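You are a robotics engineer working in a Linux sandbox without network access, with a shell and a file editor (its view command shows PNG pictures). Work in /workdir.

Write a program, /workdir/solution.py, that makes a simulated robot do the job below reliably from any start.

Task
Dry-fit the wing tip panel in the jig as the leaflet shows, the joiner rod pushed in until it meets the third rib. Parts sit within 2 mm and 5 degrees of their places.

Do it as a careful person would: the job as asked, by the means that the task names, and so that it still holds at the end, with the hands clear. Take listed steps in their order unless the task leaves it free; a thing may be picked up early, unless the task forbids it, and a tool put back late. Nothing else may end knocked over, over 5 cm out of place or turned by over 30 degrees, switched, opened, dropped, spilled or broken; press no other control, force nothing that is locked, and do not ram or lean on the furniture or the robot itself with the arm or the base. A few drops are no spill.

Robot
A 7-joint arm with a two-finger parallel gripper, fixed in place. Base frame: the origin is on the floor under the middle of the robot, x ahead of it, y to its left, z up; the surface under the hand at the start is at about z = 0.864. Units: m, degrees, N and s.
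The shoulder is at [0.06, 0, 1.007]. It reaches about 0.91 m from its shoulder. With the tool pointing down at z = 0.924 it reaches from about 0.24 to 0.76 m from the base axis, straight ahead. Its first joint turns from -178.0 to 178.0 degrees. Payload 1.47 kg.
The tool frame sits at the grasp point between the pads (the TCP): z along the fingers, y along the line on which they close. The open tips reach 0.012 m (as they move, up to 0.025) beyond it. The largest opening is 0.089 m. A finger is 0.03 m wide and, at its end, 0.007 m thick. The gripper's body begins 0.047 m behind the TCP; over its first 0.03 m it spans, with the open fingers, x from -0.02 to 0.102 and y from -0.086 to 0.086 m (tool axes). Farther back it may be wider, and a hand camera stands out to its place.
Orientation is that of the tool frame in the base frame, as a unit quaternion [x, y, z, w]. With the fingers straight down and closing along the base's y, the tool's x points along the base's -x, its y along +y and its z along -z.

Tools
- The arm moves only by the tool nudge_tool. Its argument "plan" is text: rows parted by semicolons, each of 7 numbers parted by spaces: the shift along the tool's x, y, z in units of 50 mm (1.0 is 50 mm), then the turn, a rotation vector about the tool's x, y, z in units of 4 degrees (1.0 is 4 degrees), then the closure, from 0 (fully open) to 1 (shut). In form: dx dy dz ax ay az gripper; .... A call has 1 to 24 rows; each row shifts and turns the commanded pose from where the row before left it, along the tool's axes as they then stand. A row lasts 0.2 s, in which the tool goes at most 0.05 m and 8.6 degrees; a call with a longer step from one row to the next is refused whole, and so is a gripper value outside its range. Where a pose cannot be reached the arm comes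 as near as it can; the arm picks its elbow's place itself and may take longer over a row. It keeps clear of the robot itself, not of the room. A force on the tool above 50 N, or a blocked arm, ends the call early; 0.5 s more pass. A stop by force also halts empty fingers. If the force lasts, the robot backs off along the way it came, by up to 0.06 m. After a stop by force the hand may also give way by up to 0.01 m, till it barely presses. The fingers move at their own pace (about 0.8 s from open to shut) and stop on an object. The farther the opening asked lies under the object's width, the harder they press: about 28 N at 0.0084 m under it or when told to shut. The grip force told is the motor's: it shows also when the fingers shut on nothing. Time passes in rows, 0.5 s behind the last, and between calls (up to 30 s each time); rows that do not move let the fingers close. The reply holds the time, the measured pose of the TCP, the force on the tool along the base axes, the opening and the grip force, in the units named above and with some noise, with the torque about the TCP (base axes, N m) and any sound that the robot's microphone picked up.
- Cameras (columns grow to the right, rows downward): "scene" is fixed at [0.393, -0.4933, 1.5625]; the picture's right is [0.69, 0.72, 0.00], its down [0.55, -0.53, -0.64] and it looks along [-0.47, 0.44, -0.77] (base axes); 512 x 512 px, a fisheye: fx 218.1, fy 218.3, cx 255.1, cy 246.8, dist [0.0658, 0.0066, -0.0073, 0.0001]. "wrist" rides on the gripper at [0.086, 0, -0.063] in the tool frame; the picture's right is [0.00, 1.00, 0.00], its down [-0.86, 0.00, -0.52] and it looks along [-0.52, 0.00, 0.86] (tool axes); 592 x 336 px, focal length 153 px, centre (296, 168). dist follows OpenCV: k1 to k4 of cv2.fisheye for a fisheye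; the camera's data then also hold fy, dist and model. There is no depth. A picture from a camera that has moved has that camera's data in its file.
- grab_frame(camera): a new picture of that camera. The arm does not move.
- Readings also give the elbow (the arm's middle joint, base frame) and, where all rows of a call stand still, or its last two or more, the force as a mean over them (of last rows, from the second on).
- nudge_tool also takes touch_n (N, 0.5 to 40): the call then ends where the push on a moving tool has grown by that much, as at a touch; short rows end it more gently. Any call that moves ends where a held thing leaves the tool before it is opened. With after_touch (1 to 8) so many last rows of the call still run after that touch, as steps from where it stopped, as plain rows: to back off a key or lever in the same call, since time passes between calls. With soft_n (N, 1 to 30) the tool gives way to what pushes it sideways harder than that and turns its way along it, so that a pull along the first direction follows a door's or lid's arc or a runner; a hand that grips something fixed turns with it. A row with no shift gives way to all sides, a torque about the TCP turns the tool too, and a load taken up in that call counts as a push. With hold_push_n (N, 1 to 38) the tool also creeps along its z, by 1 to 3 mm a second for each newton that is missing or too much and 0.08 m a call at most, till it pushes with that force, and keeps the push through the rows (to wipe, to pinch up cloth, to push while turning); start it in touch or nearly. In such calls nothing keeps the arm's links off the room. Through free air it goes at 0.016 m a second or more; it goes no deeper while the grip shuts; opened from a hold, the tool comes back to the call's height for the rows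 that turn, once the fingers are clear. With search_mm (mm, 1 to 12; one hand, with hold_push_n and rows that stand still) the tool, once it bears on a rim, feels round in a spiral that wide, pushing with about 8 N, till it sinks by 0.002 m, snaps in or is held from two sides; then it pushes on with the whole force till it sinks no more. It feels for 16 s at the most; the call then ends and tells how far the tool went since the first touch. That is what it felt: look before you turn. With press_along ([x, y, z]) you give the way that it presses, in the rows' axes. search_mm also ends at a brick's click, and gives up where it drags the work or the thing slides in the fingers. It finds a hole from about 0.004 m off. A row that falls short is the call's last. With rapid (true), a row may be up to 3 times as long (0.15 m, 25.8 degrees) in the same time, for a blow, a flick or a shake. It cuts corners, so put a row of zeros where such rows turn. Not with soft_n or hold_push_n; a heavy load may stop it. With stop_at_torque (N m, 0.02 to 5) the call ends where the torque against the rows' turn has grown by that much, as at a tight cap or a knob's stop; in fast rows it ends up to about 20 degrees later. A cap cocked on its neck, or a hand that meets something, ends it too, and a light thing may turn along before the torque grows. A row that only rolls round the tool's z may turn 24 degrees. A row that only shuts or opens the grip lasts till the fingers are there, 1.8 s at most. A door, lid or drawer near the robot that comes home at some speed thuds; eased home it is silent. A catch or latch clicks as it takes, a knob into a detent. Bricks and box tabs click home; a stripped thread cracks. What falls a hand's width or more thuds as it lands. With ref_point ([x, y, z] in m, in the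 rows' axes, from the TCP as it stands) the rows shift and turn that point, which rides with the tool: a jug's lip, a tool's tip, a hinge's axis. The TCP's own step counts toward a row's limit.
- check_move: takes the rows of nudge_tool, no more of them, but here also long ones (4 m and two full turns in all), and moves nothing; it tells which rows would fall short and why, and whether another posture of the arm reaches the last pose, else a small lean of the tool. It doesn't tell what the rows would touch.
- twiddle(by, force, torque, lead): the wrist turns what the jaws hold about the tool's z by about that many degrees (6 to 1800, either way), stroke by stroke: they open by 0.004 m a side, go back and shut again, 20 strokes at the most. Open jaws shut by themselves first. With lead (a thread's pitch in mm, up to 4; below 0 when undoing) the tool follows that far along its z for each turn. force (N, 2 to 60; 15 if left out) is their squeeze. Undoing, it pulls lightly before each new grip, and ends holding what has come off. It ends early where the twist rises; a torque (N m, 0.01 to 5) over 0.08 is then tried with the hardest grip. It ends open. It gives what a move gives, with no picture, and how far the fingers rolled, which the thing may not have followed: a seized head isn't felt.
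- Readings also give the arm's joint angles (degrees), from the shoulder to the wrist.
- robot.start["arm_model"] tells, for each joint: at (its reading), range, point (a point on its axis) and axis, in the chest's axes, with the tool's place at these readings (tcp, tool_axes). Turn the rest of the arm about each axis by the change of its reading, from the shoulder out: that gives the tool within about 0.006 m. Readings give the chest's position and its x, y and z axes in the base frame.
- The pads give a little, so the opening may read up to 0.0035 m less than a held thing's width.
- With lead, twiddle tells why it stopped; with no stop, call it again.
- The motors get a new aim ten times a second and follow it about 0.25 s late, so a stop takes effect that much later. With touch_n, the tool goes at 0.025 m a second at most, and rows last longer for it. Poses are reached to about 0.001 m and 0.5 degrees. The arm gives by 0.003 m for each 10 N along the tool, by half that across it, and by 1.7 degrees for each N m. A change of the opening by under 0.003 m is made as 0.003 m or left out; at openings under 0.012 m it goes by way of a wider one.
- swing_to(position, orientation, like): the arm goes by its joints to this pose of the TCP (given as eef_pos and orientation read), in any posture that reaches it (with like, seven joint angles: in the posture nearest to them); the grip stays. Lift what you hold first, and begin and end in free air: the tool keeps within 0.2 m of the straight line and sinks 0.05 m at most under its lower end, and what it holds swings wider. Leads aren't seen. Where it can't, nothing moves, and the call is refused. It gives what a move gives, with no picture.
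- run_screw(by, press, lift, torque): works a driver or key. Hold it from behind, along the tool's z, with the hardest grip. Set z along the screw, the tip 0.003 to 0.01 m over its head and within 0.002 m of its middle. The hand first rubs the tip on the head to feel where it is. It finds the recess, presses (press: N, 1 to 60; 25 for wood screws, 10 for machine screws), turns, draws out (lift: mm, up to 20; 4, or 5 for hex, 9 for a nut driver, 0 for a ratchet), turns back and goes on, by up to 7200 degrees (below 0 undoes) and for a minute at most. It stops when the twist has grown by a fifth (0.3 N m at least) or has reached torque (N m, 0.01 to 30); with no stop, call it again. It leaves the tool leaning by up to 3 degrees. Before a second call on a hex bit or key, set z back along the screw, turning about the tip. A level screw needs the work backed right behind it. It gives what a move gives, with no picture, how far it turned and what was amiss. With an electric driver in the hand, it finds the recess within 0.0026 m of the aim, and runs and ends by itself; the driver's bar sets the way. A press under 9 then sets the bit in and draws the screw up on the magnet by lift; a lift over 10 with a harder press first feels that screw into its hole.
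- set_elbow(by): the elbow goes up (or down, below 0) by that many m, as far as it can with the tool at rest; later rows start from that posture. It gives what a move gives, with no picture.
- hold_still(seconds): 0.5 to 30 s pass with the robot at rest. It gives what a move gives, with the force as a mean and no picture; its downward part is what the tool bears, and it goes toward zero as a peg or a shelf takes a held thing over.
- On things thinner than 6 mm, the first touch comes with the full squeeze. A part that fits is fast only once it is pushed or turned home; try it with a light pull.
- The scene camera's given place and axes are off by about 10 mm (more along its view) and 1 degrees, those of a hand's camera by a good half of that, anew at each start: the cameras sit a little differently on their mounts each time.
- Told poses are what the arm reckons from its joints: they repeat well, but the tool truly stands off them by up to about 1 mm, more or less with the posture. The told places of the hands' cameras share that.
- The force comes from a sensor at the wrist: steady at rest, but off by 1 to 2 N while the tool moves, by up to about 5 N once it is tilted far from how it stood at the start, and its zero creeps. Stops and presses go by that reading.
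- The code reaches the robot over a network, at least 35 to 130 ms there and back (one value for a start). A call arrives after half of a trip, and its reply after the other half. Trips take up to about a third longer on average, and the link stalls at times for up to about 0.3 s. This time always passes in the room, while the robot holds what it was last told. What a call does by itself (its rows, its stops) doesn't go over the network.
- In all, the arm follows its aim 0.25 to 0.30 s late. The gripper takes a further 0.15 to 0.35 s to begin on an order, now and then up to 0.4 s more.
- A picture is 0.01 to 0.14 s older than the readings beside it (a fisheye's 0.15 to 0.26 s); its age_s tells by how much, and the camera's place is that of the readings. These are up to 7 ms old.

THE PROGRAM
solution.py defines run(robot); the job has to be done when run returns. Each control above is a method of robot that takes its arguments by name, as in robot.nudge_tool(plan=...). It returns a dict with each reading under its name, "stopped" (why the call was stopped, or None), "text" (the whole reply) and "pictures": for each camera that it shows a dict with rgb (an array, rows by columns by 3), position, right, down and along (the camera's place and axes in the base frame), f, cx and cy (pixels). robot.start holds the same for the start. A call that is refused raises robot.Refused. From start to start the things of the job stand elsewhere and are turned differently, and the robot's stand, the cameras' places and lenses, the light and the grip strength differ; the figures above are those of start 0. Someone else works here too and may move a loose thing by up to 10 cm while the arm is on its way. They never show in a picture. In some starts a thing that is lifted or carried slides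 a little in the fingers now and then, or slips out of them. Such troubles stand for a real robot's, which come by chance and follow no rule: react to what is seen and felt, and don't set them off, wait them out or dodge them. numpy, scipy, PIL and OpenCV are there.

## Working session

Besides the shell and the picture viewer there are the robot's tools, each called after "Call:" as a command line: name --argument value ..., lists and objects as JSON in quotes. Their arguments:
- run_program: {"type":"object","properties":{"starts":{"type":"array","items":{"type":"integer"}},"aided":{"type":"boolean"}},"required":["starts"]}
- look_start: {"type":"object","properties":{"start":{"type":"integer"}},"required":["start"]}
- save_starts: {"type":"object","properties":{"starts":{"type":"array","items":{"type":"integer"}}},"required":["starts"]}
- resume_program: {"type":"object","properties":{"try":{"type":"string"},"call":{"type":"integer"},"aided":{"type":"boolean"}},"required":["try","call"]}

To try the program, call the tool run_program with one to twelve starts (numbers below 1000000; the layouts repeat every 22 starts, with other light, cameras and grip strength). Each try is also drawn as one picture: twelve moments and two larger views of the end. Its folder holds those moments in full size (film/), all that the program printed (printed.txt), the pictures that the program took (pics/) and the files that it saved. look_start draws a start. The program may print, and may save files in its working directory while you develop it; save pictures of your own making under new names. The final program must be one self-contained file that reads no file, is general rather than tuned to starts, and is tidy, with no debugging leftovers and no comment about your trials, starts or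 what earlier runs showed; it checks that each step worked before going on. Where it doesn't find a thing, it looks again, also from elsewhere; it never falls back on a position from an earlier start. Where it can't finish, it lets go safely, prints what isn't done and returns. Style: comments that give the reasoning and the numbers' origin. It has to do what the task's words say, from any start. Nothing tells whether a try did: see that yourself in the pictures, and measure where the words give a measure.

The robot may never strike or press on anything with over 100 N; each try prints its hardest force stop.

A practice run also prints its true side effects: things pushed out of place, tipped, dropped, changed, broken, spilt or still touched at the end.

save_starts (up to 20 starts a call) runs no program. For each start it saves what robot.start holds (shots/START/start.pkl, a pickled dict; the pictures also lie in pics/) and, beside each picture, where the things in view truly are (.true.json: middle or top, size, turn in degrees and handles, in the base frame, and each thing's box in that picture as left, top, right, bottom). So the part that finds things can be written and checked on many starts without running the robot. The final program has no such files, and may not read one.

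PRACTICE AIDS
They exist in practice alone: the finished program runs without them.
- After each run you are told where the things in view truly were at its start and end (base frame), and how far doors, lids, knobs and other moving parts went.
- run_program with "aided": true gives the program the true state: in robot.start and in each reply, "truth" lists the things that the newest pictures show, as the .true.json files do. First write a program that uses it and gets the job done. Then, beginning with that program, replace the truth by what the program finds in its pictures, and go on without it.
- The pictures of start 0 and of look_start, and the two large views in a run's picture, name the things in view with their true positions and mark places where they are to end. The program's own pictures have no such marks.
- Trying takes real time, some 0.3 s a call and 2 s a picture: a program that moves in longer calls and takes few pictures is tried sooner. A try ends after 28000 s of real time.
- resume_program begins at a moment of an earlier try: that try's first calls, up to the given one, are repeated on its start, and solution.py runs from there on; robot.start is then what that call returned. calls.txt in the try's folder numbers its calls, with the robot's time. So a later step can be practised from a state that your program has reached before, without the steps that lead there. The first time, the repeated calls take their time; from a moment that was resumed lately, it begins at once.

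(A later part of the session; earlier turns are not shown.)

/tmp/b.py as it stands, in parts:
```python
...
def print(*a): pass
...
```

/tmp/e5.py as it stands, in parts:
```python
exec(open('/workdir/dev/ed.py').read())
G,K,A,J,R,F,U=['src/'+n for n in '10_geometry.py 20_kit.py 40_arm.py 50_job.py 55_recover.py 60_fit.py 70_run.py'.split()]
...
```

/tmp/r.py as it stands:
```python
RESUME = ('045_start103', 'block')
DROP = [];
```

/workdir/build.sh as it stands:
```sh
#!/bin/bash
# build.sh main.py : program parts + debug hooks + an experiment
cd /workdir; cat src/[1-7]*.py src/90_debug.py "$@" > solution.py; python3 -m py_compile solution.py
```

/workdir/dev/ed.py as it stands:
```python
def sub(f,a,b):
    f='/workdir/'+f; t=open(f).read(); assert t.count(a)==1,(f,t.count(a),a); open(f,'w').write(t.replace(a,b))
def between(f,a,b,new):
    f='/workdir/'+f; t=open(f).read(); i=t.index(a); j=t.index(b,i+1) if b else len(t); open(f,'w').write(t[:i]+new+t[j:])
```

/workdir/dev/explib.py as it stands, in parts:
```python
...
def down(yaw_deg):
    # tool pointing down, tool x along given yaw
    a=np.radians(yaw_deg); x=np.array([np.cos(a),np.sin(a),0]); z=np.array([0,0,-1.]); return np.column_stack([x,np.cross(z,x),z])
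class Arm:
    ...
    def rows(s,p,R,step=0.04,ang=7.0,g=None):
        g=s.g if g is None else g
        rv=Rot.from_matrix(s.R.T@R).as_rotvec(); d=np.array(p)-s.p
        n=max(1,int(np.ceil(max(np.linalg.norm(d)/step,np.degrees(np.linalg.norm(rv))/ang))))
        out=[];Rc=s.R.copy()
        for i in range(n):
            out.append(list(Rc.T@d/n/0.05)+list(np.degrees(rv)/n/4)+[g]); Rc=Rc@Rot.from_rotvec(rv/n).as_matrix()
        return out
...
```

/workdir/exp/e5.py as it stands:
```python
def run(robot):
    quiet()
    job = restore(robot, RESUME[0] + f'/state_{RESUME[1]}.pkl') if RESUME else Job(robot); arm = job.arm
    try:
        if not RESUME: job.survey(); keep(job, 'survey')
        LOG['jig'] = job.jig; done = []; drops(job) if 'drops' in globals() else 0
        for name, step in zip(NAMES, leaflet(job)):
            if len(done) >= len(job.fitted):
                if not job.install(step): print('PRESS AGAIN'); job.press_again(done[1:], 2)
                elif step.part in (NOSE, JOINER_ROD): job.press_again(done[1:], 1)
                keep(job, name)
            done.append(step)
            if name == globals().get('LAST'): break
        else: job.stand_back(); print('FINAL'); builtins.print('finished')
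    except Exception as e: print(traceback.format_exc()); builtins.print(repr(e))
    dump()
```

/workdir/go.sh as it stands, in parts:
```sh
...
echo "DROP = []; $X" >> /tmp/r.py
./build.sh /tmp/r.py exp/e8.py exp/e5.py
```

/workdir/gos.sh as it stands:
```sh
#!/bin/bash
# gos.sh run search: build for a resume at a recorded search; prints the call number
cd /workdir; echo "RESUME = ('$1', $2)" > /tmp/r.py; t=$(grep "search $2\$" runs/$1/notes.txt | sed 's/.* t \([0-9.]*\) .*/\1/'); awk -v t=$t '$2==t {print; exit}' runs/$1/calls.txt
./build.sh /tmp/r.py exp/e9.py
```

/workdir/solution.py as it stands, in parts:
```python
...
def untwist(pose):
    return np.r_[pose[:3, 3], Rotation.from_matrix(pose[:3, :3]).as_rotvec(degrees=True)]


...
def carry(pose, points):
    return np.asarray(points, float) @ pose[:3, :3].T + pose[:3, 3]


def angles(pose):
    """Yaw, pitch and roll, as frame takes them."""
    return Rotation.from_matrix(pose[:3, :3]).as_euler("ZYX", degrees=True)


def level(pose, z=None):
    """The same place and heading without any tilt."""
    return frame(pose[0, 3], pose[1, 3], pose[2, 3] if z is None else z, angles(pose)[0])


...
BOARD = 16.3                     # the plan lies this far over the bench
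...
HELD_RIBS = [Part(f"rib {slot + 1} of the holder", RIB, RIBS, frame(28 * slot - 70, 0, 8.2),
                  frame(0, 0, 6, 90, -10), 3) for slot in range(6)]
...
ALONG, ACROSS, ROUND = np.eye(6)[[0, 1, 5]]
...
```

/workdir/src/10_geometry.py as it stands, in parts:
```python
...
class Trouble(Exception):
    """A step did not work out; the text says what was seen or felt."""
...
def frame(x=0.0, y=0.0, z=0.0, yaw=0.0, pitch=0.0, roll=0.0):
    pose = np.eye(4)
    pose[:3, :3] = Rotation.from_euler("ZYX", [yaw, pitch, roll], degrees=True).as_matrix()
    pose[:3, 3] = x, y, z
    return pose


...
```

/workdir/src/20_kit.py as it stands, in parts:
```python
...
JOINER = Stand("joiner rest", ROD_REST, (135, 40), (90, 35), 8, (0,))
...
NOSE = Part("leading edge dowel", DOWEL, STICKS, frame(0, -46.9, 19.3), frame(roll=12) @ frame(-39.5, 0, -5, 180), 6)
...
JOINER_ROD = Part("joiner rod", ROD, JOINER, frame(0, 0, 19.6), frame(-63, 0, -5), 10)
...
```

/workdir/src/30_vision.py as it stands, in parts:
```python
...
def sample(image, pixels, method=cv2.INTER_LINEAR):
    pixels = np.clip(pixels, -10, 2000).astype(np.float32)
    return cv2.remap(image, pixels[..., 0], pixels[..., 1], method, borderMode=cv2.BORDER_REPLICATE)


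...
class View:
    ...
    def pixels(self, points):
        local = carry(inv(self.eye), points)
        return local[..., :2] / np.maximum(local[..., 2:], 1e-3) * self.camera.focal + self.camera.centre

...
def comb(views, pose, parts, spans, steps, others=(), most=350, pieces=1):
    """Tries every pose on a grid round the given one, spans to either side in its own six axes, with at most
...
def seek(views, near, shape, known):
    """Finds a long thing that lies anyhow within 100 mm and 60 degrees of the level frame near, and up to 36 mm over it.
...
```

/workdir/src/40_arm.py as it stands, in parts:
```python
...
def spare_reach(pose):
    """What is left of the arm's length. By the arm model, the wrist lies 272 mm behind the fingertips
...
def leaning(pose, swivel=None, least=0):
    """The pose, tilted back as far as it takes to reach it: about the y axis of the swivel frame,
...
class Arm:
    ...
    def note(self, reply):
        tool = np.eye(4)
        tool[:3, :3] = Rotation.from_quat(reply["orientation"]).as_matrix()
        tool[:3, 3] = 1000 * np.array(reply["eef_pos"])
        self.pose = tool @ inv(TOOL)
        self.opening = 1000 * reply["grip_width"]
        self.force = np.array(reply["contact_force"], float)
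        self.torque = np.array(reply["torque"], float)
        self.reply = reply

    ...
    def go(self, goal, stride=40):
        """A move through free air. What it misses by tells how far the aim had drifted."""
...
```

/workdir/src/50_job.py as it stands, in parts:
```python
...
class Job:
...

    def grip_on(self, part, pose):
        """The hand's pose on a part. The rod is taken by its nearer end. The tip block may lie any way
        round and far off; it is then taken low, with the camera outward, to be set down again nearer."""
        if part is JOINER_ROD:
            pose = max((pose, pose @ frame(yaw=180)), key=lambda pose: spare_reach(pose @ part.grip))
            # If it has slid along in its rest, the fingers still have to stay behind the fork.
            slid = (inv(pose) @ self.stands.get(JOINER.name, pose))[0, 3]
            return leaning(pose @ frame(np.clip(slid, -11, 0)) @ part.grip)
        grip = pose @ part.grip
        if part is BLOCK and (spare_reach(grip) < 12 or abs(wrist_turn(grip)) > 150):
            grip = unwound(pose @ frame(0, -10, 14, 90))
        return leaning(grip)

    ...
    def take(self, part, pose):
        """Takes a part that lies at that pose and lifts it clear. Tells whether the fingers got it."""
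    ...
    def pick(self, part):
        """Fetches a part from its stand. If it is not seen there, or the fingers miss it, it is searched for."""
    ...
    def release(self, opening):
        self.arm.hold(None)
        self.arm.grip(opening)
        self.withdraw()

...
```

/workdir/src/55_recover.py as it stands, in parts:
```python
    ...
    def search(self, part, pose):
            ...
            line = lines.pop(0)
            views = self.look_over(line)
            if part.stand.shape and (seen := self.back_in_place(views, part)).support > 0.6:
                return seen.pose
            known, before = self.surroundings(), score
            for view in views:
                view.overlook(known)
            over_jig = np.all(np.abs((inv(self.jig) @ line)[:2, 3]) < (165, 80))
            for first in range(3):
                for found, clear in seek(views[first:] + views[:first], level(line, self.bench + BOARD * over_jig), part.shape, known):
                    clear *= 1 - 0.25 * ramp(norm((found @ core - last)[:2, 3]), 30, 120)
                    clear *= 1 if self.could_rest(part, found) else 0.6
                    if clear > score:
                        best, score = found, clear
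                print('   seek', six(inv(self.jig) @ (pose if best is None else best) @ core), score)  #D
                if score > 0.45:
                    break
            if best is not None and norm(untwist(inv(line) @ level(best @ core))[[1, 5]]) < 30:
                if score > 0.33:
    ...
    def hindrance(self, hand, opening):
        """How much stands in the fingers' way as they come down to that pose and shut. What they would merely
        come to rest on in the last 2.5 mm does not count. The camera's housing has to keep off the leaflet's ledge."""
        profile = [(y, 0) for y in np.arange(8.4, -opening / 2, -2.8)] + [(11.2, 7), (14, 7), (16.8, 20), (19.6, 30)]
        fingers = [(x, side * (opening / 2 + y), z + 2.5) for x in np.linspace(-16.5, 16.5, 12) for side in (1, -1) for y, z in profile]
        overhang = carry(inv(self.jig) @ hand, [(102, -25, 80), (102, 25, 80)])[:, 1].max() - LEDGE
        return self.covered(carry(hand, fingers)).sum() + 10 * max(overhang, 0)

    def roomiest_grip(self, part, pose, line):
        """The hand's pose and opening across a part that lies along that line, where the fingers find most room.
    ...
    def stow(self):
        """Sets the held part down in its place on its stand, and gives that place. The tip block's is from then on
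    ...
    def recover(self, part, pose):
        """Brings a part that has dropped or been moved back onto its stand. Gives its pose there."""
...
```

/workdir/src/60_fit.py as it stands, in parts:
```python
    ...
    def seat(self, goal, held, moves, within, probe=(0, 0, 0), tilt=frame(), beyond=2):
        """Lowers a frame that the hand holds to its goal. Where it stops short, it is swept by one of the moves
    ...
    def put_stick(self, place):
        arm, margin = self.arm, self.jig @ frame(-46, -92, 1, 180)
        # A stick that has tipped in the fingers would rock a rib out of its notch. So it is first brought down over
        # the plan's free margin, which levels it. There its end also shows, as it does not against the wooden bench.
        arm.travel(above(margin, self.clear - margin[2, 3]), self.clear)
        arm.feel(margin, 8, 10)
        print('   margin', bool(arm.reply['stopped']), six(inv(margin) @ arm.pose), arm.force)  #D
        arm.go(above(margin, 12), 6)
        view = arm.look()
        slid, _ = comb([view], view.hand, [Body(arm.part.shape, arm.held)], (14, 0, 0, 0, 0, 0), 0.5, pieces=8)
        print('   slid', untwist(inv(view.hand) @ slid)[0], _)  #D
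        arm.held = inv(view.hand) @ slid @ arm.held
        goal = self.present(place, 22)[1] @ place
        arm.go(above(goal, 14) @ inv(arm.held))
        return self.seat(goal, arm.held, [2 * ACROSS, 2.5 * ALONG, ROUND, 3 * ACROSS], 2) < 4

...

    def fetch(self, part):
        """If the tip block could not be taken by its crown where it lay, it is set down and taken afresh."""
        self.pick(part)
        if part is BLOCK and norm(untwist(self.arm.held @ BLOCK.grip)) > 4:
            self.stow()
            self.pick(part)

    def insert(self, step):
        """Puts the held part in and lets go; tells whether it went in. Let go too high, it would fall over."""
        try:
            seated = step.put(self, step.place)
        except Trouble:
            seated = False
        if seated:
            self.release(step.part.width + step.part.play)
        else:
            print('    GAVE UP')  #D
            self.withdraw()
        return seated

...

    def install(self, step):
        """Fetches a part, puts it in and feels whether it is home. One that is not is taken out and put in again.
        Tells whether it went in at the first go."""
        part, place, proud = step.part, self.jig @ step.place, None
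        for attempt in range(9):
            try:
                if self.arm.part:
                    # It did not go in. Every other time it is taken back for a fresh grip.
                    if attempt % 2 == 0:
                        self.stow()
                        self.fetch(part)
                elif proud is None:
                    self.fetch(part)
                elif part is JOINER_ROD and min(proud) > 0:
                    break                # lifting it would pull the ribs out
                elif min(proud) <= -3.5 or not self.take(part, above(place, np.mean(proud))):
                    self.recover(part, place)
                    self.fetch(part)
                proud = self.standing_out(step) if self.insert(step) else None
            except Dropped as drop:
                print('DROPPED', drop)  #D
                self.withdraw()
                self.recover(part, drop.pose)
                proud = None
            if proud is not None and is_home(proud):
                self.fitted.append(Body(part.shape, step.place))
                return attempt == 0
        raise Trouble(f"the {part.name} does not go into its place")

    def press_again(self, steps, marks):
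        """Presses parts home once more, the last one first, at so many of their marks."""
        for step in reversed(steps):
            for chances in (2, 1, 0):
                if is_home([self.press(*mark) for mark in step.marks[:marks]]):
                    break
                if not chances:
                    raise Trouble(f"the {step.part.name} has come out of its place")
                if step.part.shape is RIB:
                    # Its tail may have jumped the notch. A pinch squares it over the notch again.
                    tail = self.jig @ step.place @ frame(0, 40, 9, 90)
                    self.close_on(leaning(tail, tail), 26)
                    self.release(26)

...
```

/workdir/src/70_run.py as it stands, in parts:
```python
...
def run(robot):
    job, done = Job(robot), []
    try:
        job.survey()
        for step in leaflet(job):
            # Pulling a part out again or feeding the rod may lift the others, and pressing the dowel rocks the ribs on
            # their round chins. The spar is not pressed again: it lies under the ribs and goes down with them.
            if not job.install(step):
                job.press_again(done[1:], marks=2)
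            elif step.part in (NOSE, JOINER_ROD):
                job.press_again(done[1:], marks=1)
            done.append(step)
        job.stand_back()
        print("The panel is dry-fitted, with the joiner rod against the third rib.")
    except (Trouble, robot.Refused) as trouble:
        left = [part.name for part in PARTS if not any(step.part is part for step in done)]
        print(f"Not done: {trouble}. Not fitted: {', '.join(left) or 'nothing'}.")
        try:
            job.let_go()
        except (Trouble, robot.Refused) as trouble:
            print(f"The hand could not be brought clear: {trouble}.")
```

```bash
cd /workdir; sed -i 's/arm.feel(margin, 8, 10)/arm.touch(margin, 8, 10)/' src/60_fit.py; cat exp/e9.py; grep -n "search\|DROP\|KEEP" runs/045_start97/notes.txt | tail -12; tail -30 runs/045_start97/notes.txt | cut -c1-160
```

```text
def run(robot):
    quiet()
    st = pickle.load(open(f'/workdir/runs/{RESUME[0]}/log.pkl', 'rb'))['searches'][RESUME[1]]; pickle.dump(st, open(f'/workdir/runs/{RESUME[0]}/state_s.pkl', 'wb'))
    job = restore(robot, RESUME[0] + '/state_s.pkl'); LOG['jig'] = job.jig; done = []; first = True
    try:
        for name, step in zip(NAMES, leaflet(job)):
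            if len(done) >= len(job.fitted):
                if first: job.recover(step.part, st['line'] @ inv(core_of(step.part.shape))); first = False
                job.install(step); keep(job, name); break
            done.append(step)
        job.stand_back(); builtins.print('finished')
    except Exception as e: print(traceback.format_exc()); builtins.print(repr(e))
    dump()
116:  look over [ 300.16 -126.27   66.38  104.12    0.      0.  ] t 416.3 search 2
132:  look over [ 303.51 -131.45    5.4   108.02    0.      0.  ] t 530.5 search 3
168:KEEP rib4 t 656.3
182:KEEP rib5 t 703.4
199:KEEP rib6 t 762.0
224:KEEP block t 868.1
255:KEEP nose t 976.5
275:KEEP cap t 1036.2
286:DROPPED the joiner rod slipped out of the fingers
287:  look over [-262.38 -105.38   63.8   166.41    0.      0.  ] t 1069.9 search 4
299:  look over [-263.79 -104.63    2.58  166.22    0.      0.  ] t 1091.2 search 5
313:  look over [-264.13 -104.22    2.42  166.43    0.      0.  ] t 1126.3 search 6
   elbow 20.7 20.7 1.13
   stand [-0.26 -0.72 -0.83  0.68  0.03  0.03] 0.7
   part [ 4.92  0.95  0.32 -0.81 -0.29  0.01] 0.86
   elbow 28.7 28.7 0.58
   grip 20.8 [ 0.  -0.2  0.6] [ 0.73 -0.02  4.21 -0.18 -0.11 -0.2 ]
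   elbow 29.1 29.1 0.64
joiner rod stand [-0.33  0.83 -0.65 -0.62 -0.14 -0.37] 0.78
   part [5.67 0.05 0.1  0.   0.02 0.  ] 0.92
   elbow 28.9 7.7 0.56
   grip 20.8 [ 0.1 -0.1  0.3] [-0.01 -0.4   4.34  0.04  0.1  -0.06]
joiner rod stand [ 0.78 -0.44 -0.7   0.09  0.   -0.43] 0.8
   part [ 5.7   0.1  -0.18  0.07  0.13 -0.01] 0.99
  look over [-264.13 -104.22    2.42  166.43    0.      0.  ] t 1126.3 search 6
   stand [-0.23 -0.09 -1.06  0.28  0.05  0.04] 0.68
   part [ 5.    0.76  0.3  -0.48 -0.27 -0.  ] 0.87
   grip 20.8 [-0.1  0.1  0.3] [ 0.45 -0.52  4.36 -0.1  -0.3   0.17]
Traceback (most recent call last):
  File "solution.py", line 1742, in run
    if not job.install(step): print('PRESS AGAIN'); job.press_again(done[1:], 2)
           ~~~~~~~~~~~^^^^^^
  File "solution.py", line 1577, in install
    self.fetch(part)
    ~~~~~~~~~~^^^^^^
  File "solution.py", line 1541, in fetch
    self.pick(part)
    ~~~~~~~~~^^^^^^
  File "solution.py", line 997, in pick
    raise Trouble(f"the fingers did not get hold of the {part.name}")
<run_path>.Trouble: the fingers did not get hold of the joiner rod
```

```bash
cd /workdir; sed -i 's/job.install(step); keep(job, name); break/job.install(step); keep(job, name); break/' exp/e9.py; ./gos.sh 045_start97 4
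```

```text
708 1069.9 s swing_to
```

Call:
resume_program --try "045_start97" --call 708 --aided true

```text
start 97: the program ran to its end; ended at 1966 s after 748 calls; force stops 0; side effects: wj joiner is still touched; picture: runs/053_start97/film.png
truly, at the start (base frame, m): slotted main spar middle [0.289, 0.392, 0.884], turned -52.0 degrees; notched trailing edge middle [0.315, 0.413, 0.886], turned -52.0 degrees; bored root rib middle [0.582, 0.19, 0.886], turned -27.0 degrees; bored root rib middle [0.507, 0.228, 0.886], turned -27.0 degrees; outer rib middle [0.482, 0.241, 0.886], turned -27.0 degrees; outer rib middle [0.532, 0.216, 0.886], turned -27.0 degrees; outer rib middle [0.557, 0.203, 0.886], turned -27.0 degrees; outer rib middle [0.607, 0.177, 0.886], turned -27.0 degrees; slotted tip block middle [0.066, 0.771, 0.877], turned -100.0 degrees; leading edge dowel middle [0.252, 0.363, 0.883], turned -52.0 degrees; square top spar middle [0.27, 0.377, 0.883], turned -52.0 degrees; carbon joiner rod middle [0.152, 0.631, 0.884], turned -59.0 degrees; stick rest middle [0.287, 0.391, 0.873], turned -52.0 degrees; joiner rest middle [0.153, 0.632, 0.873], turned -59.0 degrees
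truly, at the end (base frame, m): slotted main spar middle [0.385, 0.498, 0.889], turned -45.0 degrees; notched trailing edge middle [0.462, 0.574, 0.884], turned -45.0 degrees; bored root rib middle [0.318, 0.6, 0.897], turned -57.0 degrees; leading edge dowel middle [0.351, 0.477, 0.894], turned -45.0 degrees; square top spar middle [0.378, 0.505, 0.907], turned -45.0 degrees; carbon joiner rod middle [0.24, 0.667, 0.942], turned 140.0 degrees; joiner rest middle [0.153, 0.633, 0.873], turned -59.0 degrees; balsa sheet middle [0.209, 0.945, 0.872], turned -43.0 degrees; balsa sheet middle [0.207, 0.964, 0.869], turned -45.0 degrees; balsa sheet middle [0.205, 0.983, 0.866], turned -46.0 degrees; stick rest middle [0.287, 0.39, 0.873], turned -52.0 degrees; wing panel leaflet middle [0.618, 0.646, 1.179], turned -45.0 degrees
truly, parts that move: upper right workbench drawer slides from 0 (shut) to 300 (open) mm: 0 at the start, 0 to 0 on the way, 0 at the end; lower right workbench drawer slides from 0 (shut) to 300 (open) mm: 0 at the start, 0 to 0 on the way, 0 at the end
Trouble('the joiner rod does not go into its place')
```

```bash
cd /workdir; grep -v elbow runs/053_start97/notes.txt | cut -c1-150 | awk '!/peck/ || /peck 0.0 0.0/ || c++%8==0' | head -90; ls -la --time-style=full-iso runs/053_start97 | head -20
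```

```text
  look over [-262.38 -105.38   63.8   166.41    0.      0.  ] t 1070.8 search 0
   stand [-0.43 -0.73 -0.91 -0.05  0.03  0.04] 0.72
   part [ 4.9   0.87  0.31 -0.35 -0.19  0.01] 0.87
joiner rod stand [ 0.01  0.5  -0.59 -0.24 -0.1  -0.41] 0.8
   part [ 5.56  0.06  0.01  0.01  0.06 -0.  ] 0.86
   grip 10.0 [ 0.1  0.2 -0.4] [ 0.26  0.3  -0.33 -0.05 -0.06 -0.1 ]
    plan True -4.79 [-0.35  0.21  0.1 ]
    peck 0.0 0.0 [  6.45 -12.37  12.89  -0.03  -0.04  -0.14] [-0.14  0.28 -0.5 ]
    eased True [-253.39  -10.7     0.25   -0.03    0.1     8.02] [-0.07  0.35 -0.4 ]
    eased True [-214.5   -10.38   -0.16   -0.04   -0.05    7.96] [ 0.07  0.21 -0.2 ]
    peck 0.0 0.0 [  2.14 -11.61  10.28   0.19   0.14   0.03] [ 0.    0.14 -0.5 ]
    peck -0.3 0.3 [  1.9  -12.43  10.65  -0.3   -0.23  -0.05] [-1.06  0.21 -0.4 ]
    peck -1.2 0.5 [  1.97 -13.06  10.24  -1.19  -0.49   0.08] [-0.71  0.28 -0.6 ]
    peck -1.9 0.1 [  2.09 -13.87  10.63  -1.94  -0.18   0.1 ] [-0.99  0.71 -0.8 ]
    peck -2.1 -0.7 [  2.13 -14.91  10.46  -2.4    0.62   0.14] [-0.78  0.64 -0.9 ]
    GAVE UP
    plan False -6.39 [ 0.07  0.21 -0.6 ]
    GAVE UP
    down True -2.2 [ 0.37 -0.16 -2.22  0.07 -0.3  -0.13] [-0.19 -0.12  0.4 ]
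joiner rod stand [ 0.49 -1.07 -0.56 -0.37  0.06  0.22] 0.76
   part [-0.05 -0.02 -0.06 -0.13 -0.11 -0.  ] 0.91
   grip 10.0 [ 0.3  0.  -0.5] [-0.14 -0.17  0.52 -0.14  0.06  0.1 ]
    plan True -2.17 [ 0.    0.28 -0.6 ]
    peck 0.0 0.0 [  6.29 -10.5   12.86   0.07  -0.02   0.31] [-1.06  0.64 -1.  ]
    eased False [-248.77   -9.66    3.8     0.08    0.04    7.31] [-0.64  0.21 -0.5 ]
    eased False [-248.77   -9.38    0.9     0.08    0.04    7.31] [-0.21  0.07 -0.6 ]
    peck 0.0 0.0 [-16.11  -9.94   8.25   2.42   1.92   0.6 ] [-0.92  0.35 -0.9 ]
    peck -0.9 -0.2 [-15.75 -10.07   7.73   1.45   2.2    0.5 ] [-1.7   1.13 -1.  ]
    peck -1.3 -0.8 [-15.69 -10.18   7.64   0.99   2.83   0.75] [-2.12  0.99 -1.  ]
    peck -1.3 -1.5 [-15.61 -10.1    7.27   1.31   3.85   0.58] [-2.05  1.2  -1.  ]
    peck -0.8 -2.2 [-15.86 -10.29   7.09   1.69   4.58   0.92] [-1.41  0.85 -1.2 ]
    GAVE UP
    plan True -1.01 [-0.28  0.   -0.2 ]
    peck 0.0 0.0 [  6.88 -10.66  12.27   0.08   0.13   0.37] [-0.07  0.07 -1.1 ]
    eased False [-247.56  -10.06    4.91    0.09    0.19    7.37] [ 0.14  0.14 -0.8 ]
    eased True [-220.13   -9.93    4.51    0.23    0.18    7.36] [-0.35  0.35 -0.9 ]
    peck 0.0 0.0 [-15.59  -9.83  10.42   1.28   1.19   0.41] [-1.77  0.92 -1.  ]
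    peck -0.5 -1.1 [-15.59 -10.8   10.01   0.59   2.36   0.44] [-1.7   0.14 -0.8 ]
    peck -0.2 -1.7 [-15.81 -10.43   9.76   1.     3.1    0.51] [-1.41  0.85 -0.9 ]
    peck 0.5 -2.1 [-15.74 -11.01   9.41   1.67   3.44   0.25] [-1.56  0.57 -1.1 ]
    GAVE UP
    down True -0.4 [ 0.28 -0.22 -0.37 -0.06  0.04 -0.18] [-0.02 -0.22 -0.7 ]
joiner rod stand [ 0.27  0.23 -0.81  0.04  0.03  0.34] 0.8
   part [-9.55 -0.04  0.05 -0.12 -0.   -0.  ] 0.75
   grip 9.6 [ 0.3  0.  -0.8] [ 0.38  0.08 -0.44 -0.09  0.1  -0.06]
    plan True -1.17 [-0.21  0.21  0.1 ]
    peck 0.0 0.0 [ 6.94 -9.97 12.97  0.23  0.27 -0.08] [-0.07  0.21 -0.7 ]
    eased False [-247.22   -9.69    3.28    0.25    0.37    6.92] [-0.21  0.21 -1.1 ]
    eased False [-229.27   -9.51    1.28    0.24    0.22    6.85] [-0.71  0.57 -0.6 ]
    peck 0.0 0.0 [-19.46 -10.49   7.93   2.58   2.19   0.48] [-0.49  0.21 -1.  ]
    peck 0.1 -0.6 [-19.24  -9.9    7.37   2.84   2.94   0.56] [-2.33  0.64 -1.  ]
    peck 0.6 -1.3 [-19.53  -9.88   6.7    3.4    3.69   0.39] [-1.56  0.14 -0.9 ]
    peck 1.4 -1.3 [-19.49  -9.72   6.85   4.24   3.72   0.64] [-0.78  0.21 -0.9 ]
    peck 2.1 -1.0 [-19.4   -8.49   7.04   5.2    3.36   0.53] [-1.41  0.42 -0.9 ]
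    GAVE UP
    plan True 1.9 [-0.21  0.07  0.1 ]
    peck 0.0 0.0 [  6.43 -10.38  11.76  -0.02   0.28  -0.08] [ 0.21  0.21 -1.3 ]
    eased False [-247.57  -10.19    6.08   -0.01    0.38    6.92] [ 0.07  0.07 -0.8 ]
    eased True [-223.41  -10.43    5.59   -0.01    0.43    7.02] [-0.57  0.14 -0.9 ]
    peck 0.0 0.0 [-19.18 -10.2    8.53   1.92   1.61   0.46] [-2.19  1.34 -1.2 ]
    peck 0.8 -0.5 [-19.42  -9.97   8.21   2.94   2.3    0.19] [-1.48  0.5  -0.8 ]
    peck 1.6 -0.3 [-19.33  -9.64   8.25   3.8    2.09   0.14] [-1.91  0.35 -0.5 ]
    peck 2.0 0.3 [-19.38  -9.52   9.02   4.37   1.29   0.06] [-2.62  1.06 -1.1 ]
    peck 2.1 1.1 [-19.34  -9.42  10.38   4.31   0.33   0.42] [-2.05  0.64 -1.  ]
    GAVE UP
    down True 2.6 [ 0.37 -0.58  2.55 -0.   -0.1  -0.21] [-0.17 -0.48 -0.3 ]
joiner rod stand [ 0.9   0.47 -0.48  0.1  -0.04 -0.46] 0.76
   part [-10.48   0.09  -0.12  -0.07   0.03  -0.01] 0.76
   grip 10.0 [ 0.2  0.2 -0.6] [ 0.32  0.   -0.3  -0.24 -0.16 -0.04]
    plan True -1.46 [0.07 0.21 0.1 ]
    peck 0.0 0.0 [  7.43 -10.45  13.09   0.12  -0.09  -0.08] [ 0.21  0.21 -0.6 ]
    eased False [-247.1    -9.55    3.88    0.21   -0.25    6.92] [ 0.28  0.14 -0.8 ]
    eased False [-233.12   -9.76    1.08    0.21   -0.19    6.77] [-0.28  0.57 -0.9 ]
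    peck 0.0 0.0 [-15.1  -10.56   9.44   2.3    1.7    0.4 ] [-23.97   4.75   0.7 ]
    peck 1.2 0.4 [-15.85  -9.55   9.38   2.87   0.83   0.48] [-2.47  0.5  -0.5 ]
    peck 1.4 1.2 [-15.98  -9.03  10.76   3.06  -0.19   0.74] [-2.12  0.57 -1.2 ]
    peck 1.1 1.9 [-15.9   -9.25  11.25   2.83  -1.31   0.69] [-2.19  0.5  -1.  ]
    GAVE UP
    plan True 0.84 [-0.14  0.42  0.  ]
    peck 0.0 0.0 [  7.06 -10.74  12.88   0.07  -0.21   0.23] [-0.07  0.35 -0.9 ]
    eased False [-247.04  -10.13    4.6     0.2    -0.37    7.22] [ 0.14  0.28 -0.9 ]
    eased False [-219.85   -9.7     2.2    -0.04   -0.1     7.24] [-0.35  0.35 -0.6 ]
    peck 0.0 0.0 [-15.85 -10.16   6.07   1.53   1.51   0.74] [-1.56  0.71 -0.8 ]
    peck 0.5 0.6 [-15.7  -10.17   7.05   1.99   0.84   0.37] [-2.05  0.64 -0.9 ]
    peck 0.4 1.4 [-15.78 -10.23   7.02   1.95   0.1    0.67] [-2.47  0.64 -0.9 ]
    peck -0.1 2.0 [-15.63 -10.96   7.97   1.27  -0.73   0.65] [-1.48  0.5  -1.1 ]
    peck -0.9 2.2 [-15.61 -11.31   7.61   0.65  -0.84   0.59] [-1.7   0.57 -1.2 ]
    GAVE UP
    down True 1.7 [ 0.62 -0.35  1.7  -0.04  0.    0.04] [-0.03 -0.45 -0.6 ]
joiner rod stand [ 0.46 -0.46 -0.75  0.21 -0.21 -0.39] 0.79
total 3452
drwxr-xr-x   4 agent agent    4096 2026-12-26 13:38:44.771467765 +0000 .
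drwxr-xr-x 186 agent agent    4096 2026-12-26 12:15:04.955693199 +0000 ..
-rw-r--r--   1 agent agent   34384 1970-01-01 00:00:00.000000000 +0000 calls.txt
drwxr-xr-x   2 agent agent    4096 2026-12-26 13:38:44.635467771 +0000 film
-rw-r--r--   1 agent agent  949630 1970-01-01 00:00:00.000000000 +0000 film.png
-rw-r--r--   1 agent agent 2398084 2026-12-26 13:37:11.375471959 +0000 log.pkl
-rw-r--r--   1 agent agent   24145 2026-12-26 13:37:11.327471962 +0000 notes.txt
drwxr-xr-x   2 agent agent    4096 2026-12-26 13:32:44.931345972 +0000 pics
-rw-r--r--   1 agent agent      53 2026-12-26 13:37:11.327471962 +0000 printed.txt
-rw-r--r--   1 agent agent   94332 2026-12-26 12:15:04.963460420 +0000 solution.py
```

```bash
cd /workdir; cp -r src old/src_053; cat > /tmp/e.py <<'E'
exec(open('/workdir/dev/ed.py').read())
between('src/50_job.py','''    def grip_on(self, part, pose):''','''        grip = pose @ part.grip
''','''    def grip_on(self, part, pose):
        """The hand's pose on a part. What cannot be taken in the usual way is taken otherwise, to be set down again:
        a rod that has slid along in its rest between the forks, and a tip block that lies awkwardly low down."""
        if part is JOINER_ROD:
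            pose = max((pose, pose @ frame(yaw=180)), key=lambda pose: spare_reach(pose @ part.grip))
            slid = (inv(pose) @ self.stands.get(JOINER.name, pose))[0, 3] < -1.5
            return leaning(pose @ frame(55 if slid else 0) @ part.grip)
''')
between('src/60_fit.py','''    def fetch(self, part):''','''    def insert(self''','''    def fetch(self, part):
        """Picks a part up. If it could not be taken in the usual way where it lay, it is set down and taken afresh."""
        self.pick(part)
        if norm((self.arm.held @ part.grip)[:3, 3]) > 8:
            self.stow()
            self.pick(part)

''')
between('src/60_fit.py','''    def install(self, step):''','''                elif proud is None:''','''    def install(self, step, done):
        """Fetches a part, puts it in and feels whether it is home. One that is not is taken out and put in again."""
        part, place, proud = step.part, self.jig @ step.place, None
        for attempt in range(9):
            try:
                if self.arm.part:
                    # It did not go in. Its grip may be bad, or an earlier part may have come up into its way.
                    if attempt % 2 == 0 or part is JOINER_ROD:
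                        self.stow()
                        self.press_again(done, marks=2)
                        self.fetch(part)
''')
between('src/60_fit.py','''                return attempt == 0
''','''            for chances in''','''                # Pulling a part out again or feeding the rod may lift the others, and pressing the dowel rocks
                # the ribs on their round chins.
                if attempt or part in (NOSE, JOINER_ROD):
                    self.press_again(done, marks=2 if attempt else 1)
                return
        raise Trouble(f"the {part.name} does not go into its place")

    def press_again(self, steps, marks):
        """Presses parts home once more, the last one first, at so many of their marks. The spar is left out:
        it lies under the ribs and goes down with them."""
        for step in reversed(steps[1:]):
''')
sub('src/60_fit.py','''leaning(tail, tail), 26)
                    self.release(26)''','''leaning(tail, tail), 44)
                    self.release(26)''')
between('src/70_run.py','''            # Pulling a part out again''','''            done.append(step)''','''            job.install(step, done)
''')
sub('exp/e5.py','''                if not job.install(step): print('PRESS AGAIN'); job.press_again(done[1:], 2)
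                elif step.part in (NOSE, JOINER_ROD): job.press_again(done[1:], 1)
''','''                job.install(step, done)
''')
sub('exp/e9.py','job.install(step);','job.install(step, done);')
E
python3 /tmp/e.py; sed -n '/def fetch/,$p' src/60_fit.py; grep -n "hold\b\|held" src/50_job.py | head -20
```

```text
    def fetch(self, part):
        """Picks a part up. If it could not be taken in the usual way where it lay, it is set down and taken afresh."""
        self.pick(part)
        if norm((self.arm.held @ part.grip)[:3, 3]) > 8:
            self.stow()
            self.pick(part)

    def insert(self, step):
        """Puts the held part in and lets go; tells whether it went in. Let go too high, it would fall over."""
        try:
            seated = step.put(self, step.place)
        except Trouble:
            seated = False
        if seated:
            self.release(step.part.width + step.part.play)
        else:
            print('    GAVE UP')  #D
            self.withdraw()
        return seated

    def standing_out(self, step):
        """By how much the part is felt to stand out of its place, at each of its marks. Pressing drives it home."""
        heights = [self.press(*mark) for mark in step.marks] or [self.push_rod(step.place)]
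        print('   heights', np.round(heights, 1))  #D
        return np.array(heights)

    def install(self, step, done):
        """Fetches a part, puts it in and feels whether it is home. One that is not is taken out and put in again."""
        part, place, proud = step.part, self.jig @ step.place, None
        for attempt in range(9):
            try:
                if self.arm.part:
                    # It did not go in. Its grip may be bad, or an earlier part may have come up into its way.
                    if attempt % 2 == 0 or part is JOINER_ROD:
                        self.stow()
                        self.press_again(done, marks=2)
                        self.fetch(part)
                elif proud is None:
                    self.fetch(part)
                elif part is JOINER_ROD and min(proud) > 0:
                    break                # lifting it would pull the ribs out
                elif min(proud) <= -3.5 or not self.take(part, above(place, np.mean(proud))):
                    self.recover(part, place)
                    self.fetch(part)
                proud = self.standing_out(step) if self.insert(step) else None
            except Dropped as drop:
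                print('DROPPED', drop)  #D
                self.withdraw()
                self.recover(part, drop.pose)
                proud = None
            if proud is not None and is_home(proud):
                self.fitted.append(Body(part.shape, step.place))
                # Pulling a part out again or feeding the rod may lift the others, and pressing the dowel rocks
                # the ribs on their round chins.
                if attempt or part in (NOSE, JOINER_ROD):
                    self.press_again(done, marks=2 if attempt else 1)
                return
        raise Trouble(f"the {part.name} does not go into its place")

    def press_again(self, steps, marks):
        """Presses parts home once more, the last one first, at so many of their marks. The spar is left out:
        it lies under the ribs and goes down with them."""
        for step in reversed(steps[1:]):
            for chances in (2, 1, 0):
                if is_home([self.press(*mark) for mark in step.marks[:marks]]):
                    break
                if not chances:
                    raise Trouble(f"the {step.part.name} has come out of its place")
                if step.part.shape is RIB:
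                    # Its tail may have jumped the notch. A pinch squares it over the notch again.
                    tail = self.jig @ step.place @ frame(0, 40, 9, 90)
                    self.close_on(leaning(tail, tail), 44)
                    self.release(26)

    def stand_back(self):
        """Takes the hand well clear, to where its camera shows the whole panel."""
        self.arm.travel(leaning(frame(*self.jig[:2, 3], self.bench + 200, bearing(self.jig)) @ frame(-50)), self.clear)

    def let_go(self):
        """Ends safely: what the hand holds goes back onto its stand, or else is set down where it is."""
        arm = self.arm
        try:
            self.withdraw()
            if arm.part:
                self.stow()
        except (Trouble, Dropped, arm.robot.Refused):
            self.set_aside()
204:    def lift(self, part, held):
206:        arm.hold(part, held)
221:        hold = inv(pose) @ arm.pose
222:        square = frame(yaw=90 * round(angles(hold)[0] / 90))
223:        hold = inv(square) @ hold
225:        self.lift(part, inv(square @ frame(hold[0, 3], 0, hold[2, 3], pitch=angles(hold)[1])))
242:        raise Trouble(f"the fingers did not get hold of the {part.name}")
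245:        self.arm.hold(None)
```

```bash
cd /workdir; cat > final.sh <<'E'
#!/bin/bash
cd /workdir; cat src/[1-7]*.py | grep -v '#D$' > solution.py; python3 -m py_compile solution.py
E
chmod +x final.sh; ./final.sh; wc solution.py; python3 -m pyflakes solution.py 2>&1 | head; grep -n "print\|DEBUG\|traceback\|six(" solution.py; awk 'length>120 {print FILENAME": "FNR": "length}' solution.py | wc -l; awk 'length>125 {print FNR": "length}' solution.py | tr '\n' ' '; python3 - <<'E'
import ast,builtins
t=ast.parse(open('/workdir/solution.py').read())
# unused locals and unknown names
top={n.name for n in t.body if isinstance(n,(ast.FunctionDef,ast.ClassDef))}
alln=[n for n in ast.walk(t) if isinstance(n,ast.Name)]
stored={n.id for n in alln if isinstance(n.ctx,ast.Store)}|top|{a.arg for n in ast.walk(t) if isinstance(n,ast.arguments) for a in n.args}|{(a.asname or a.name) for n in ast.walk(t) if isinstance(n,(ast.Import,ast.ImportFrom)) for a in n.names}|{n.name for n in ast.walk(t) if isinstance(n,ast.ExceptHandler)}
print('unknown',{n.id for n in alln if n.id not in stored and not hasattr(builtins,n.id)})
loaded={n.id for n in alln if isinstance(n.ctx,ast.Load)}|{n.attr for n in ast.walk(t) if isinstance(n,ast.Attribute) and isinstance(n.ctx,ast.Load)}
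print('unused defs',[n.name for n in ast.walk(t) if isinstance(n,(ast.FunctionDef,ast.ClassDef)) and n.name not in loaded])
print('unused attrs',{n.attr for n in ast.walk(t) if isinstance(n,ast.Attribute) and isinstance(n.ctx,ast.Store) and n.attr not in loaded})
print('unused names',{n.id for n in alln if isinstance(n.ctx,ast.Store) and n.id not in loaded})
for f in ast.walk(t):
    if isinstance(f,ast.FunctionDef):
        s={n.id for n in ast.walk(f) if isinstance(n,ast.Name) and isinstance(n.ctx,ast.Store)}|{a.arg for a in f.args.args}; l={n.id for n in ast.walk(f) if isinstance(n,ast.Name) and isinstance(n.ctx,ast.Load)}
        if s-l-{'_','self'}: print(f.name,s-l)
E
```

```text
 1648 11358 86763 solution.py
python3.13: No module named pyflakes
1641:        print("The panel is dry-fitted, with the joiner rod against the third rib.")
1644:        print(f"Not done: {trouble}. Not fitted: {', '.join(left) or 'nothing'}.")
1648:            print(f"The hand could not be brought clear: {trouble}.")
24
468: 130 777: 130 1077: 135 1097: 136 1114: 129 1131: 128 1311: 133 1625: 139 unknown {'options', 'places', 'crowding'}
unused defs []
unused attrs {'torque'}
unused names {'_'}
put_rod {'place'}
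```

```bash
cd /workdir; awk 'length>120 && !/#D$/ {print FILENAME":"FNR":"$0}' src/[1-7]*.py
```

```text
src/30_vision.py:139:        rays = np.c_[(np.c_[columns.ravel(), rows.ravel()] - self.camera.centre) / self.camera.focal, np.ones(rows.size)]
src/30_vision.py:210:    """Finds a long thing that lies anyhow within 100 mm and 60 degrees of the level frame near, and up to 36 mm over it.
src/30_vision.py:215:    rolls, tilt = ((0, 90, -90, 45, -45), 24) if height > 3 * width else ((0, 90, -90, 180) if height > width else (0,), 0)
src/30_vision.py:220:        lines.append((*comb(views[:1], start, lying, (36, 35, 0, 0, 0, 7.5), (12, 1.5, 1, 1, 1, step), most=64, pieces=8), lying))
src/40_arm.py:71:        """Whether the fingers have shut on that width. The pads give by up to 0.6 mm, and the ribs differ by as much."""
src/40_arm.py:95:        start, end = (np.r_[pose[:3, 3], untwist(pose @ inv(level(pose)))[3:], angles(pose)[0]] for pose in (self.aim, goal))
src/40_arm.py:114:                line = (between(*row, share) for row in zip([self.aim, *some], some) for share in np.linspace(-0.5, 1, 25))
src/40_arm.py:143:        """Each touch leaves some doubt about the commanded pose. A swing on the spot sets it anew, where one is allowed."""
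src/50_job.py:18:        """The height at which the hand crosses the bench. A stick that slips tips by up to 30 degrees, and gets room for that."""
src/50_job.py:61:        for x, y, z, yaw in ((0, -10, 70, 0), (-90, -20, 70, 90), (0, -10, 70, 180), (110, -20, 70, 90), (50, 0, 25, 90)):
src/50_job.py:146:        ways = (comb([view], rough @ turn, block, (9, 12, 0, 0, 0, 4), 1.5)[0] for turn in (frame(), frame(0, -7, 0, 180)))
src/50_job.py:188:        colours = [np.median(sample(view.image, view.pixels(carry(holder @ rib.stored, back))[None])[0], axis=0) / self.white
src/50_job.py:240:            if self.take(part, seen.pose if seen.support > 0.28 and attempt % 2 == 0 else self.recover(part, seen.pose)):
src/55_recover.py:60:        lines = [last @ frame(*move) for move in ((0, 0), (0, 0, 0, 180), (0, 90), (0, -90), (0, 0, 0, 90), (0, 0, 0, -90))]
src/55_recover.py:73:                for found, clear in seek(views[first:] + views[:first], level(line, self.bench + BOARD * over_jig), part.shape, known):
src/55_recover.py:94:        fingers = [(x, side * (opening / 2 + y), z + 2.5) for x in np.linspace(-16.5, 16.5, 12) for side in (1, -1) for y, z in profile]
src/55_recover.py:111:        """Sets the shut fingertips on the middle of a part that lies on its side. Tells how much higher it is than it seemed."""
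src/55_recover.py:129:            return (self.hindrance(*self.roomiest_grip(part, shift @ pose, shift @ line)) + self.hindrance(stroke @ arm.pose, 0)
src/55_recover.py:206:        """Lays the spar, which is held by its edges, on the clamps, clear of the root post. Between two of them one finger
src/55_recover.py:207:        pushes it back till its foot tips onto the plan, and the other then pushes the foot in. Gives as prop_rib does."""
src/55_recover.py:316:            ends = carry(inv(self.stands[part.stand.name] @ part.stored @ core) @ pose @ core, np.outer((1, -1), (length / 2, 0, 0)))
src/60_fit.py:21:        """Bears lightly on what is in the way and slides to and fro, so that an edge drops into its gap. Move is a shift
src/60_fit.py:103:        height = self.seat(goal, held, [2.5 * ACROSS, 2 * ALONG, 2.5 * ACROSS, 3.5 * ALONG, 5 * ACROSS], 5.5, tilt=raised)
src/70_run.py:22:        yield Step(rib, frame(x, RIB_Y), Job.put_rib, [((x, 45, 11.7), [1.5 * ALONG, 2.5 * ALONG, 4 * ALONG]), ((x, -28, 26.9), [ACROSS])])
```

```bash
cd /workdir; cat > /tmp/e.py <<'E'
exec(open('/workdir/dev/ed.py').read())
f='src/30_vision.py'
sub(f,'''        rays = np.c_[(np.c_[columns.ravel(), rows.ravel()] - self.camera.centre) / self.camera.focal, np.ones(rows.size)]
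''','''        pixels = np.c_[columns.ravel(), rows.ravel()]
        rays = np.c_[(pixels - self.camera.centre) / self.camera.focal, np.ones(rows.size)]
''')
sub(f,'''    """Finds a long thing that lies anyhow within 100 mm and 60 degrees of the level frame near, and up to 36 mm over it.
    The first view tells along which lines it may lie, the others how high and how steeply. Gives poses and scores."""
''','''    """Finds a long thing that lies anyhow within 100 mm and 60 degrees of the level frame near, and up to 36 mm
    over it. The first view tells along which lines it may lie, the others how high and how steeply.
    Gives poses and their scores."""
''')
sub(f,'''    rolls, tilt = ((0, 90, -90, 45, -45), 24) if height > 3 * width else ((0, 90, -90, 180) if height > width else (0,), 0)
''','''    if height > 3 * width:
        rolls, tilt = (0, 90, -90, 45, -45), 24
    else:
        rolls, tilt = (0, 90, -90, 180) if height > width else (0,), 0
''')
sub(f,'''        lines.append((*comb(views[:1], start, lying, (36, 35, 0, 0, 0, 7.5), (12, 1.5, 1, 1, 1, step), most=64, pieces=8), lying))
''','''        line = comb(views[:1], start, lying, (36, 35, 0, 0, 0, 7.5), (12, 1.5, 1, 1, 1, step), most=64, pieces=8)
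        lines.append((*line, lying))
''')
f='src/40_arm.py'
sub(f,'''"""Whether the fingers have shut on that width. The pads give by up to 0.6 mm, and the ribs differ by as much."""''','''"""Whether the fingers have shut on that width. The pads give by up to 0.6 mm, and ribs differ by as much."""''')
sub(f,'''        start, end = (np.r_[pose[:3, 3], untwist(pose @ inv(level(pose)))[3:], angles(pose)[0]] for pose in (self.aim, goal))
''','''        start, end = (np.r_[pose[:3, 3], untwist(pose @ inv(level(pose)))[3:], angles(pose)[0]]
                      for pose in (self.aim, goal))
''')
sub(f,'''                line = (between(*row, share) for row in zip([self.aim, *some], some) for share in np.linspace(-0.5, 1, 25))
''','''                line = (between(*row, share) for row in zip([self.aim, *some], some)
                        for share in np.linspace(-0.5, 1, 25))
''')
sub(f,'''"""Each touch leaves some doubt about the commanded pose. A swing on the spot sets it anew, where one is allowed."""''','''"""Each touch leaves doubt about the commanded pose. A swing on the spot, where allowed, sets it anew."""''')
sub(f,'''        self.torque = np.array(reply["torque"], float)
''','')
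sub(f,'''        self.force = np.array(reply["contact_force"], float)
''','''        self.force = np.array(reply["contact_force"], float)  #D
''')
f='src/50_job.py'
sub(f,'''"""The height at which the hand crosses the bench. A stick that slips tips by up to 30 degrees, and gets room for that."""''','''"""The height at which the hand crosses the bench. A stick gets room to tip by 30 degrees if it slips."""''')
sub(f,'''        for x, y, z, yaw in ((0, -10, 70, 0), (-90, -20, 70, 90), (0, -10, 70, 180), (110, -20, 70, 90), (50, 0, 25, 90)):
            arm.go(leaning(rough @ frame(x, y, z, yaw)))
''','''        for spot in ((0, -10, 70, 0), (-90, -20, 70, 90), (0, -10, 70, 180), (110, -20, 70, 90), (50, 0, 25, 90)):
            arm.go(leaning(rough @ frame(*spot)))
''')
sub(f,'''        ways = (comb([view], rough @ turn, block, (9, 12, 0, 0, 0, 4), 1.5)[0] for turn in (frame(), frame(0, -7, 0, 180)))
''','''        ways = (comb([view], way, block, (9, 12, 0, 0, 0, 4), 1.5)[0] for way in (rough, rough @ frame(0, -7, 0, 180)))
''')
sub(f,'''        colours = [np.median(sample(view.image, view.pixels(carry(holder @ rib.stored, back))[None])[0], axis=0) / self.white
                   for rib in HELD_RIBS]
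''','''        pixels = np.array([view.pixels(carry(holder @ rib.stored, back)) for rib in HELD_RIBS])
        colours = np.median(sample(view.image, pixels), axis=1) / self.white
''')
sub(f,'''            if self.take(part, seen.pose if seen.support > 0.28 and attempt % 2 == 0 else self.recover(part, seen.pose)):
''','''            there = seen.support > 0.28 and attempt % 2 == 0
            if self.take(part, seen.pose if there else self.recover(part, seen.pose)):
''')
f='src/55_recover.py'
sub(f,'''        lines = [last @ frame(*move) for move in ((0, 0), (0, 0, 0, 180), (0, 90), (0, -90), (0, 0, 0, 90), (0, 0, 0, -90))]
''','''        lines = [last @ frame(0, y, 0, yaw) for y, yaw in ((0, 0), (0, 180), (90, 0), (-90, 0), (0, 90), (0, -90))]
''')
sub(f,'''            for first in range(3):
                for found, clear in seek(views[first:] + views[:first], level(line, self.bench + BOARD * over_jig), part.shape, known):
''','''            near = level(line, self.bench + BOARD * over_jig)
            for first in range(3):
                for found, clear in seek(views[first:] + views[:first], near, part.shape, known):
''')
sub(f,'''        fingers = [(x, side * (opening / 2 + y), z + 2.5) for x in np.linspace(-16.5, 16.5, 12) for side in (1, -1) for y, z in profile]
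''','''        fingers = [(x, side * (opening / 2 + y), z + 2.5)
                   for x in np.linspace(-16.5, 16.5, 12) for side in (1, -1) for y, z in profile]
''')
sub(f,'''"""Sets the shut fingertips on the middle of a part that lies on its side. Tells how much higher it is than it seemed."""''','''"""Sets the shut fingertips on a part that lies on its side. Tells how much higher it is than it seemed."""''')
sub(f,'''            return (self.hindrance(*self.roomiest_grip(part, shift @ pose, shift @ line)) + self.hindrance(stroke @ arm.pose, 0)
''','''            return (self.hindrance(*self.roomiest_grip(part, shift @ pose, shift @ line))
                    + self.hindrance(stroke @ arm.pose, 0)
''')
sub(f,'''        """Lays the spar, which is held by its edges, on the clamps, clear of the root post. Between two of them one finger
        pushes it back till its foot tips onto the plan, and the other then pushes the foot in. Gives as prop_rib does."""
''','''        """Lays the spar, which is held by its edges, on the clamps, clear of the root post. Between two of them
        one finger pushes it back till its foot tips onto the plan, and the other then pushes the foot in.
        Gives what prop_rib gives."""
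''')
sub(f,'''            ends = carry(inv(self.stands[part.stand.name] @ part.stored @ core) @ pose @ core, np.outer((1, -1), (length / 2, 0, 0)))
''','''            home = self.stands[part.stand.name] @ part.stored
            ends = carry(inv(home @ core) @ pose @ core, np.outer((1, -1), (length / 2, 0, 0)))
''')
f='src/60_fit.py'
sub(f,'''        """Bears lightly on what is in the way and slides to and fro, so that an edge drops into its gap. Move is a shift
        and turn in the frame about. The hand ends midway between the walls that it meets; tells whether it met two."""
''','''        """Bears lightly on what is in the way and slides to and fro, so that an edge drops into its gap. Move is
        a shift and turn in the frame about. The hand ends midway between the walls it meets; tells if it met two."""
''')
sub(f,'''        height = self.seat(goal, held, [2.5 * ACROSS, 2 * ALONG, 2.5 * ACROSS, 3.5 * ALONG, 5 * ACROSS], 5.5, tilt=raised)
''','''        moves = [2.5 * ACROSS, 2 * ALONG, 2.5 * ACROSS, 3.5 * ALONG, 5 * ACROSS]
        height = self.seat(goal, held, moves, 5.5, tilt=raised)
''')
sub('src/70_run.py','''Job.put_rib, [((x, 45, 11.7), [1.5''','''Job.put_rib,
                   [((x, 45, 11.7), [1.5''')
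E
python3 /tmp/e.py; ./final.sh; awk 'length>120' solution.py; grep -n "\.force" solution.py; wc -l solution.py
```

```text
1662 solution.py
```

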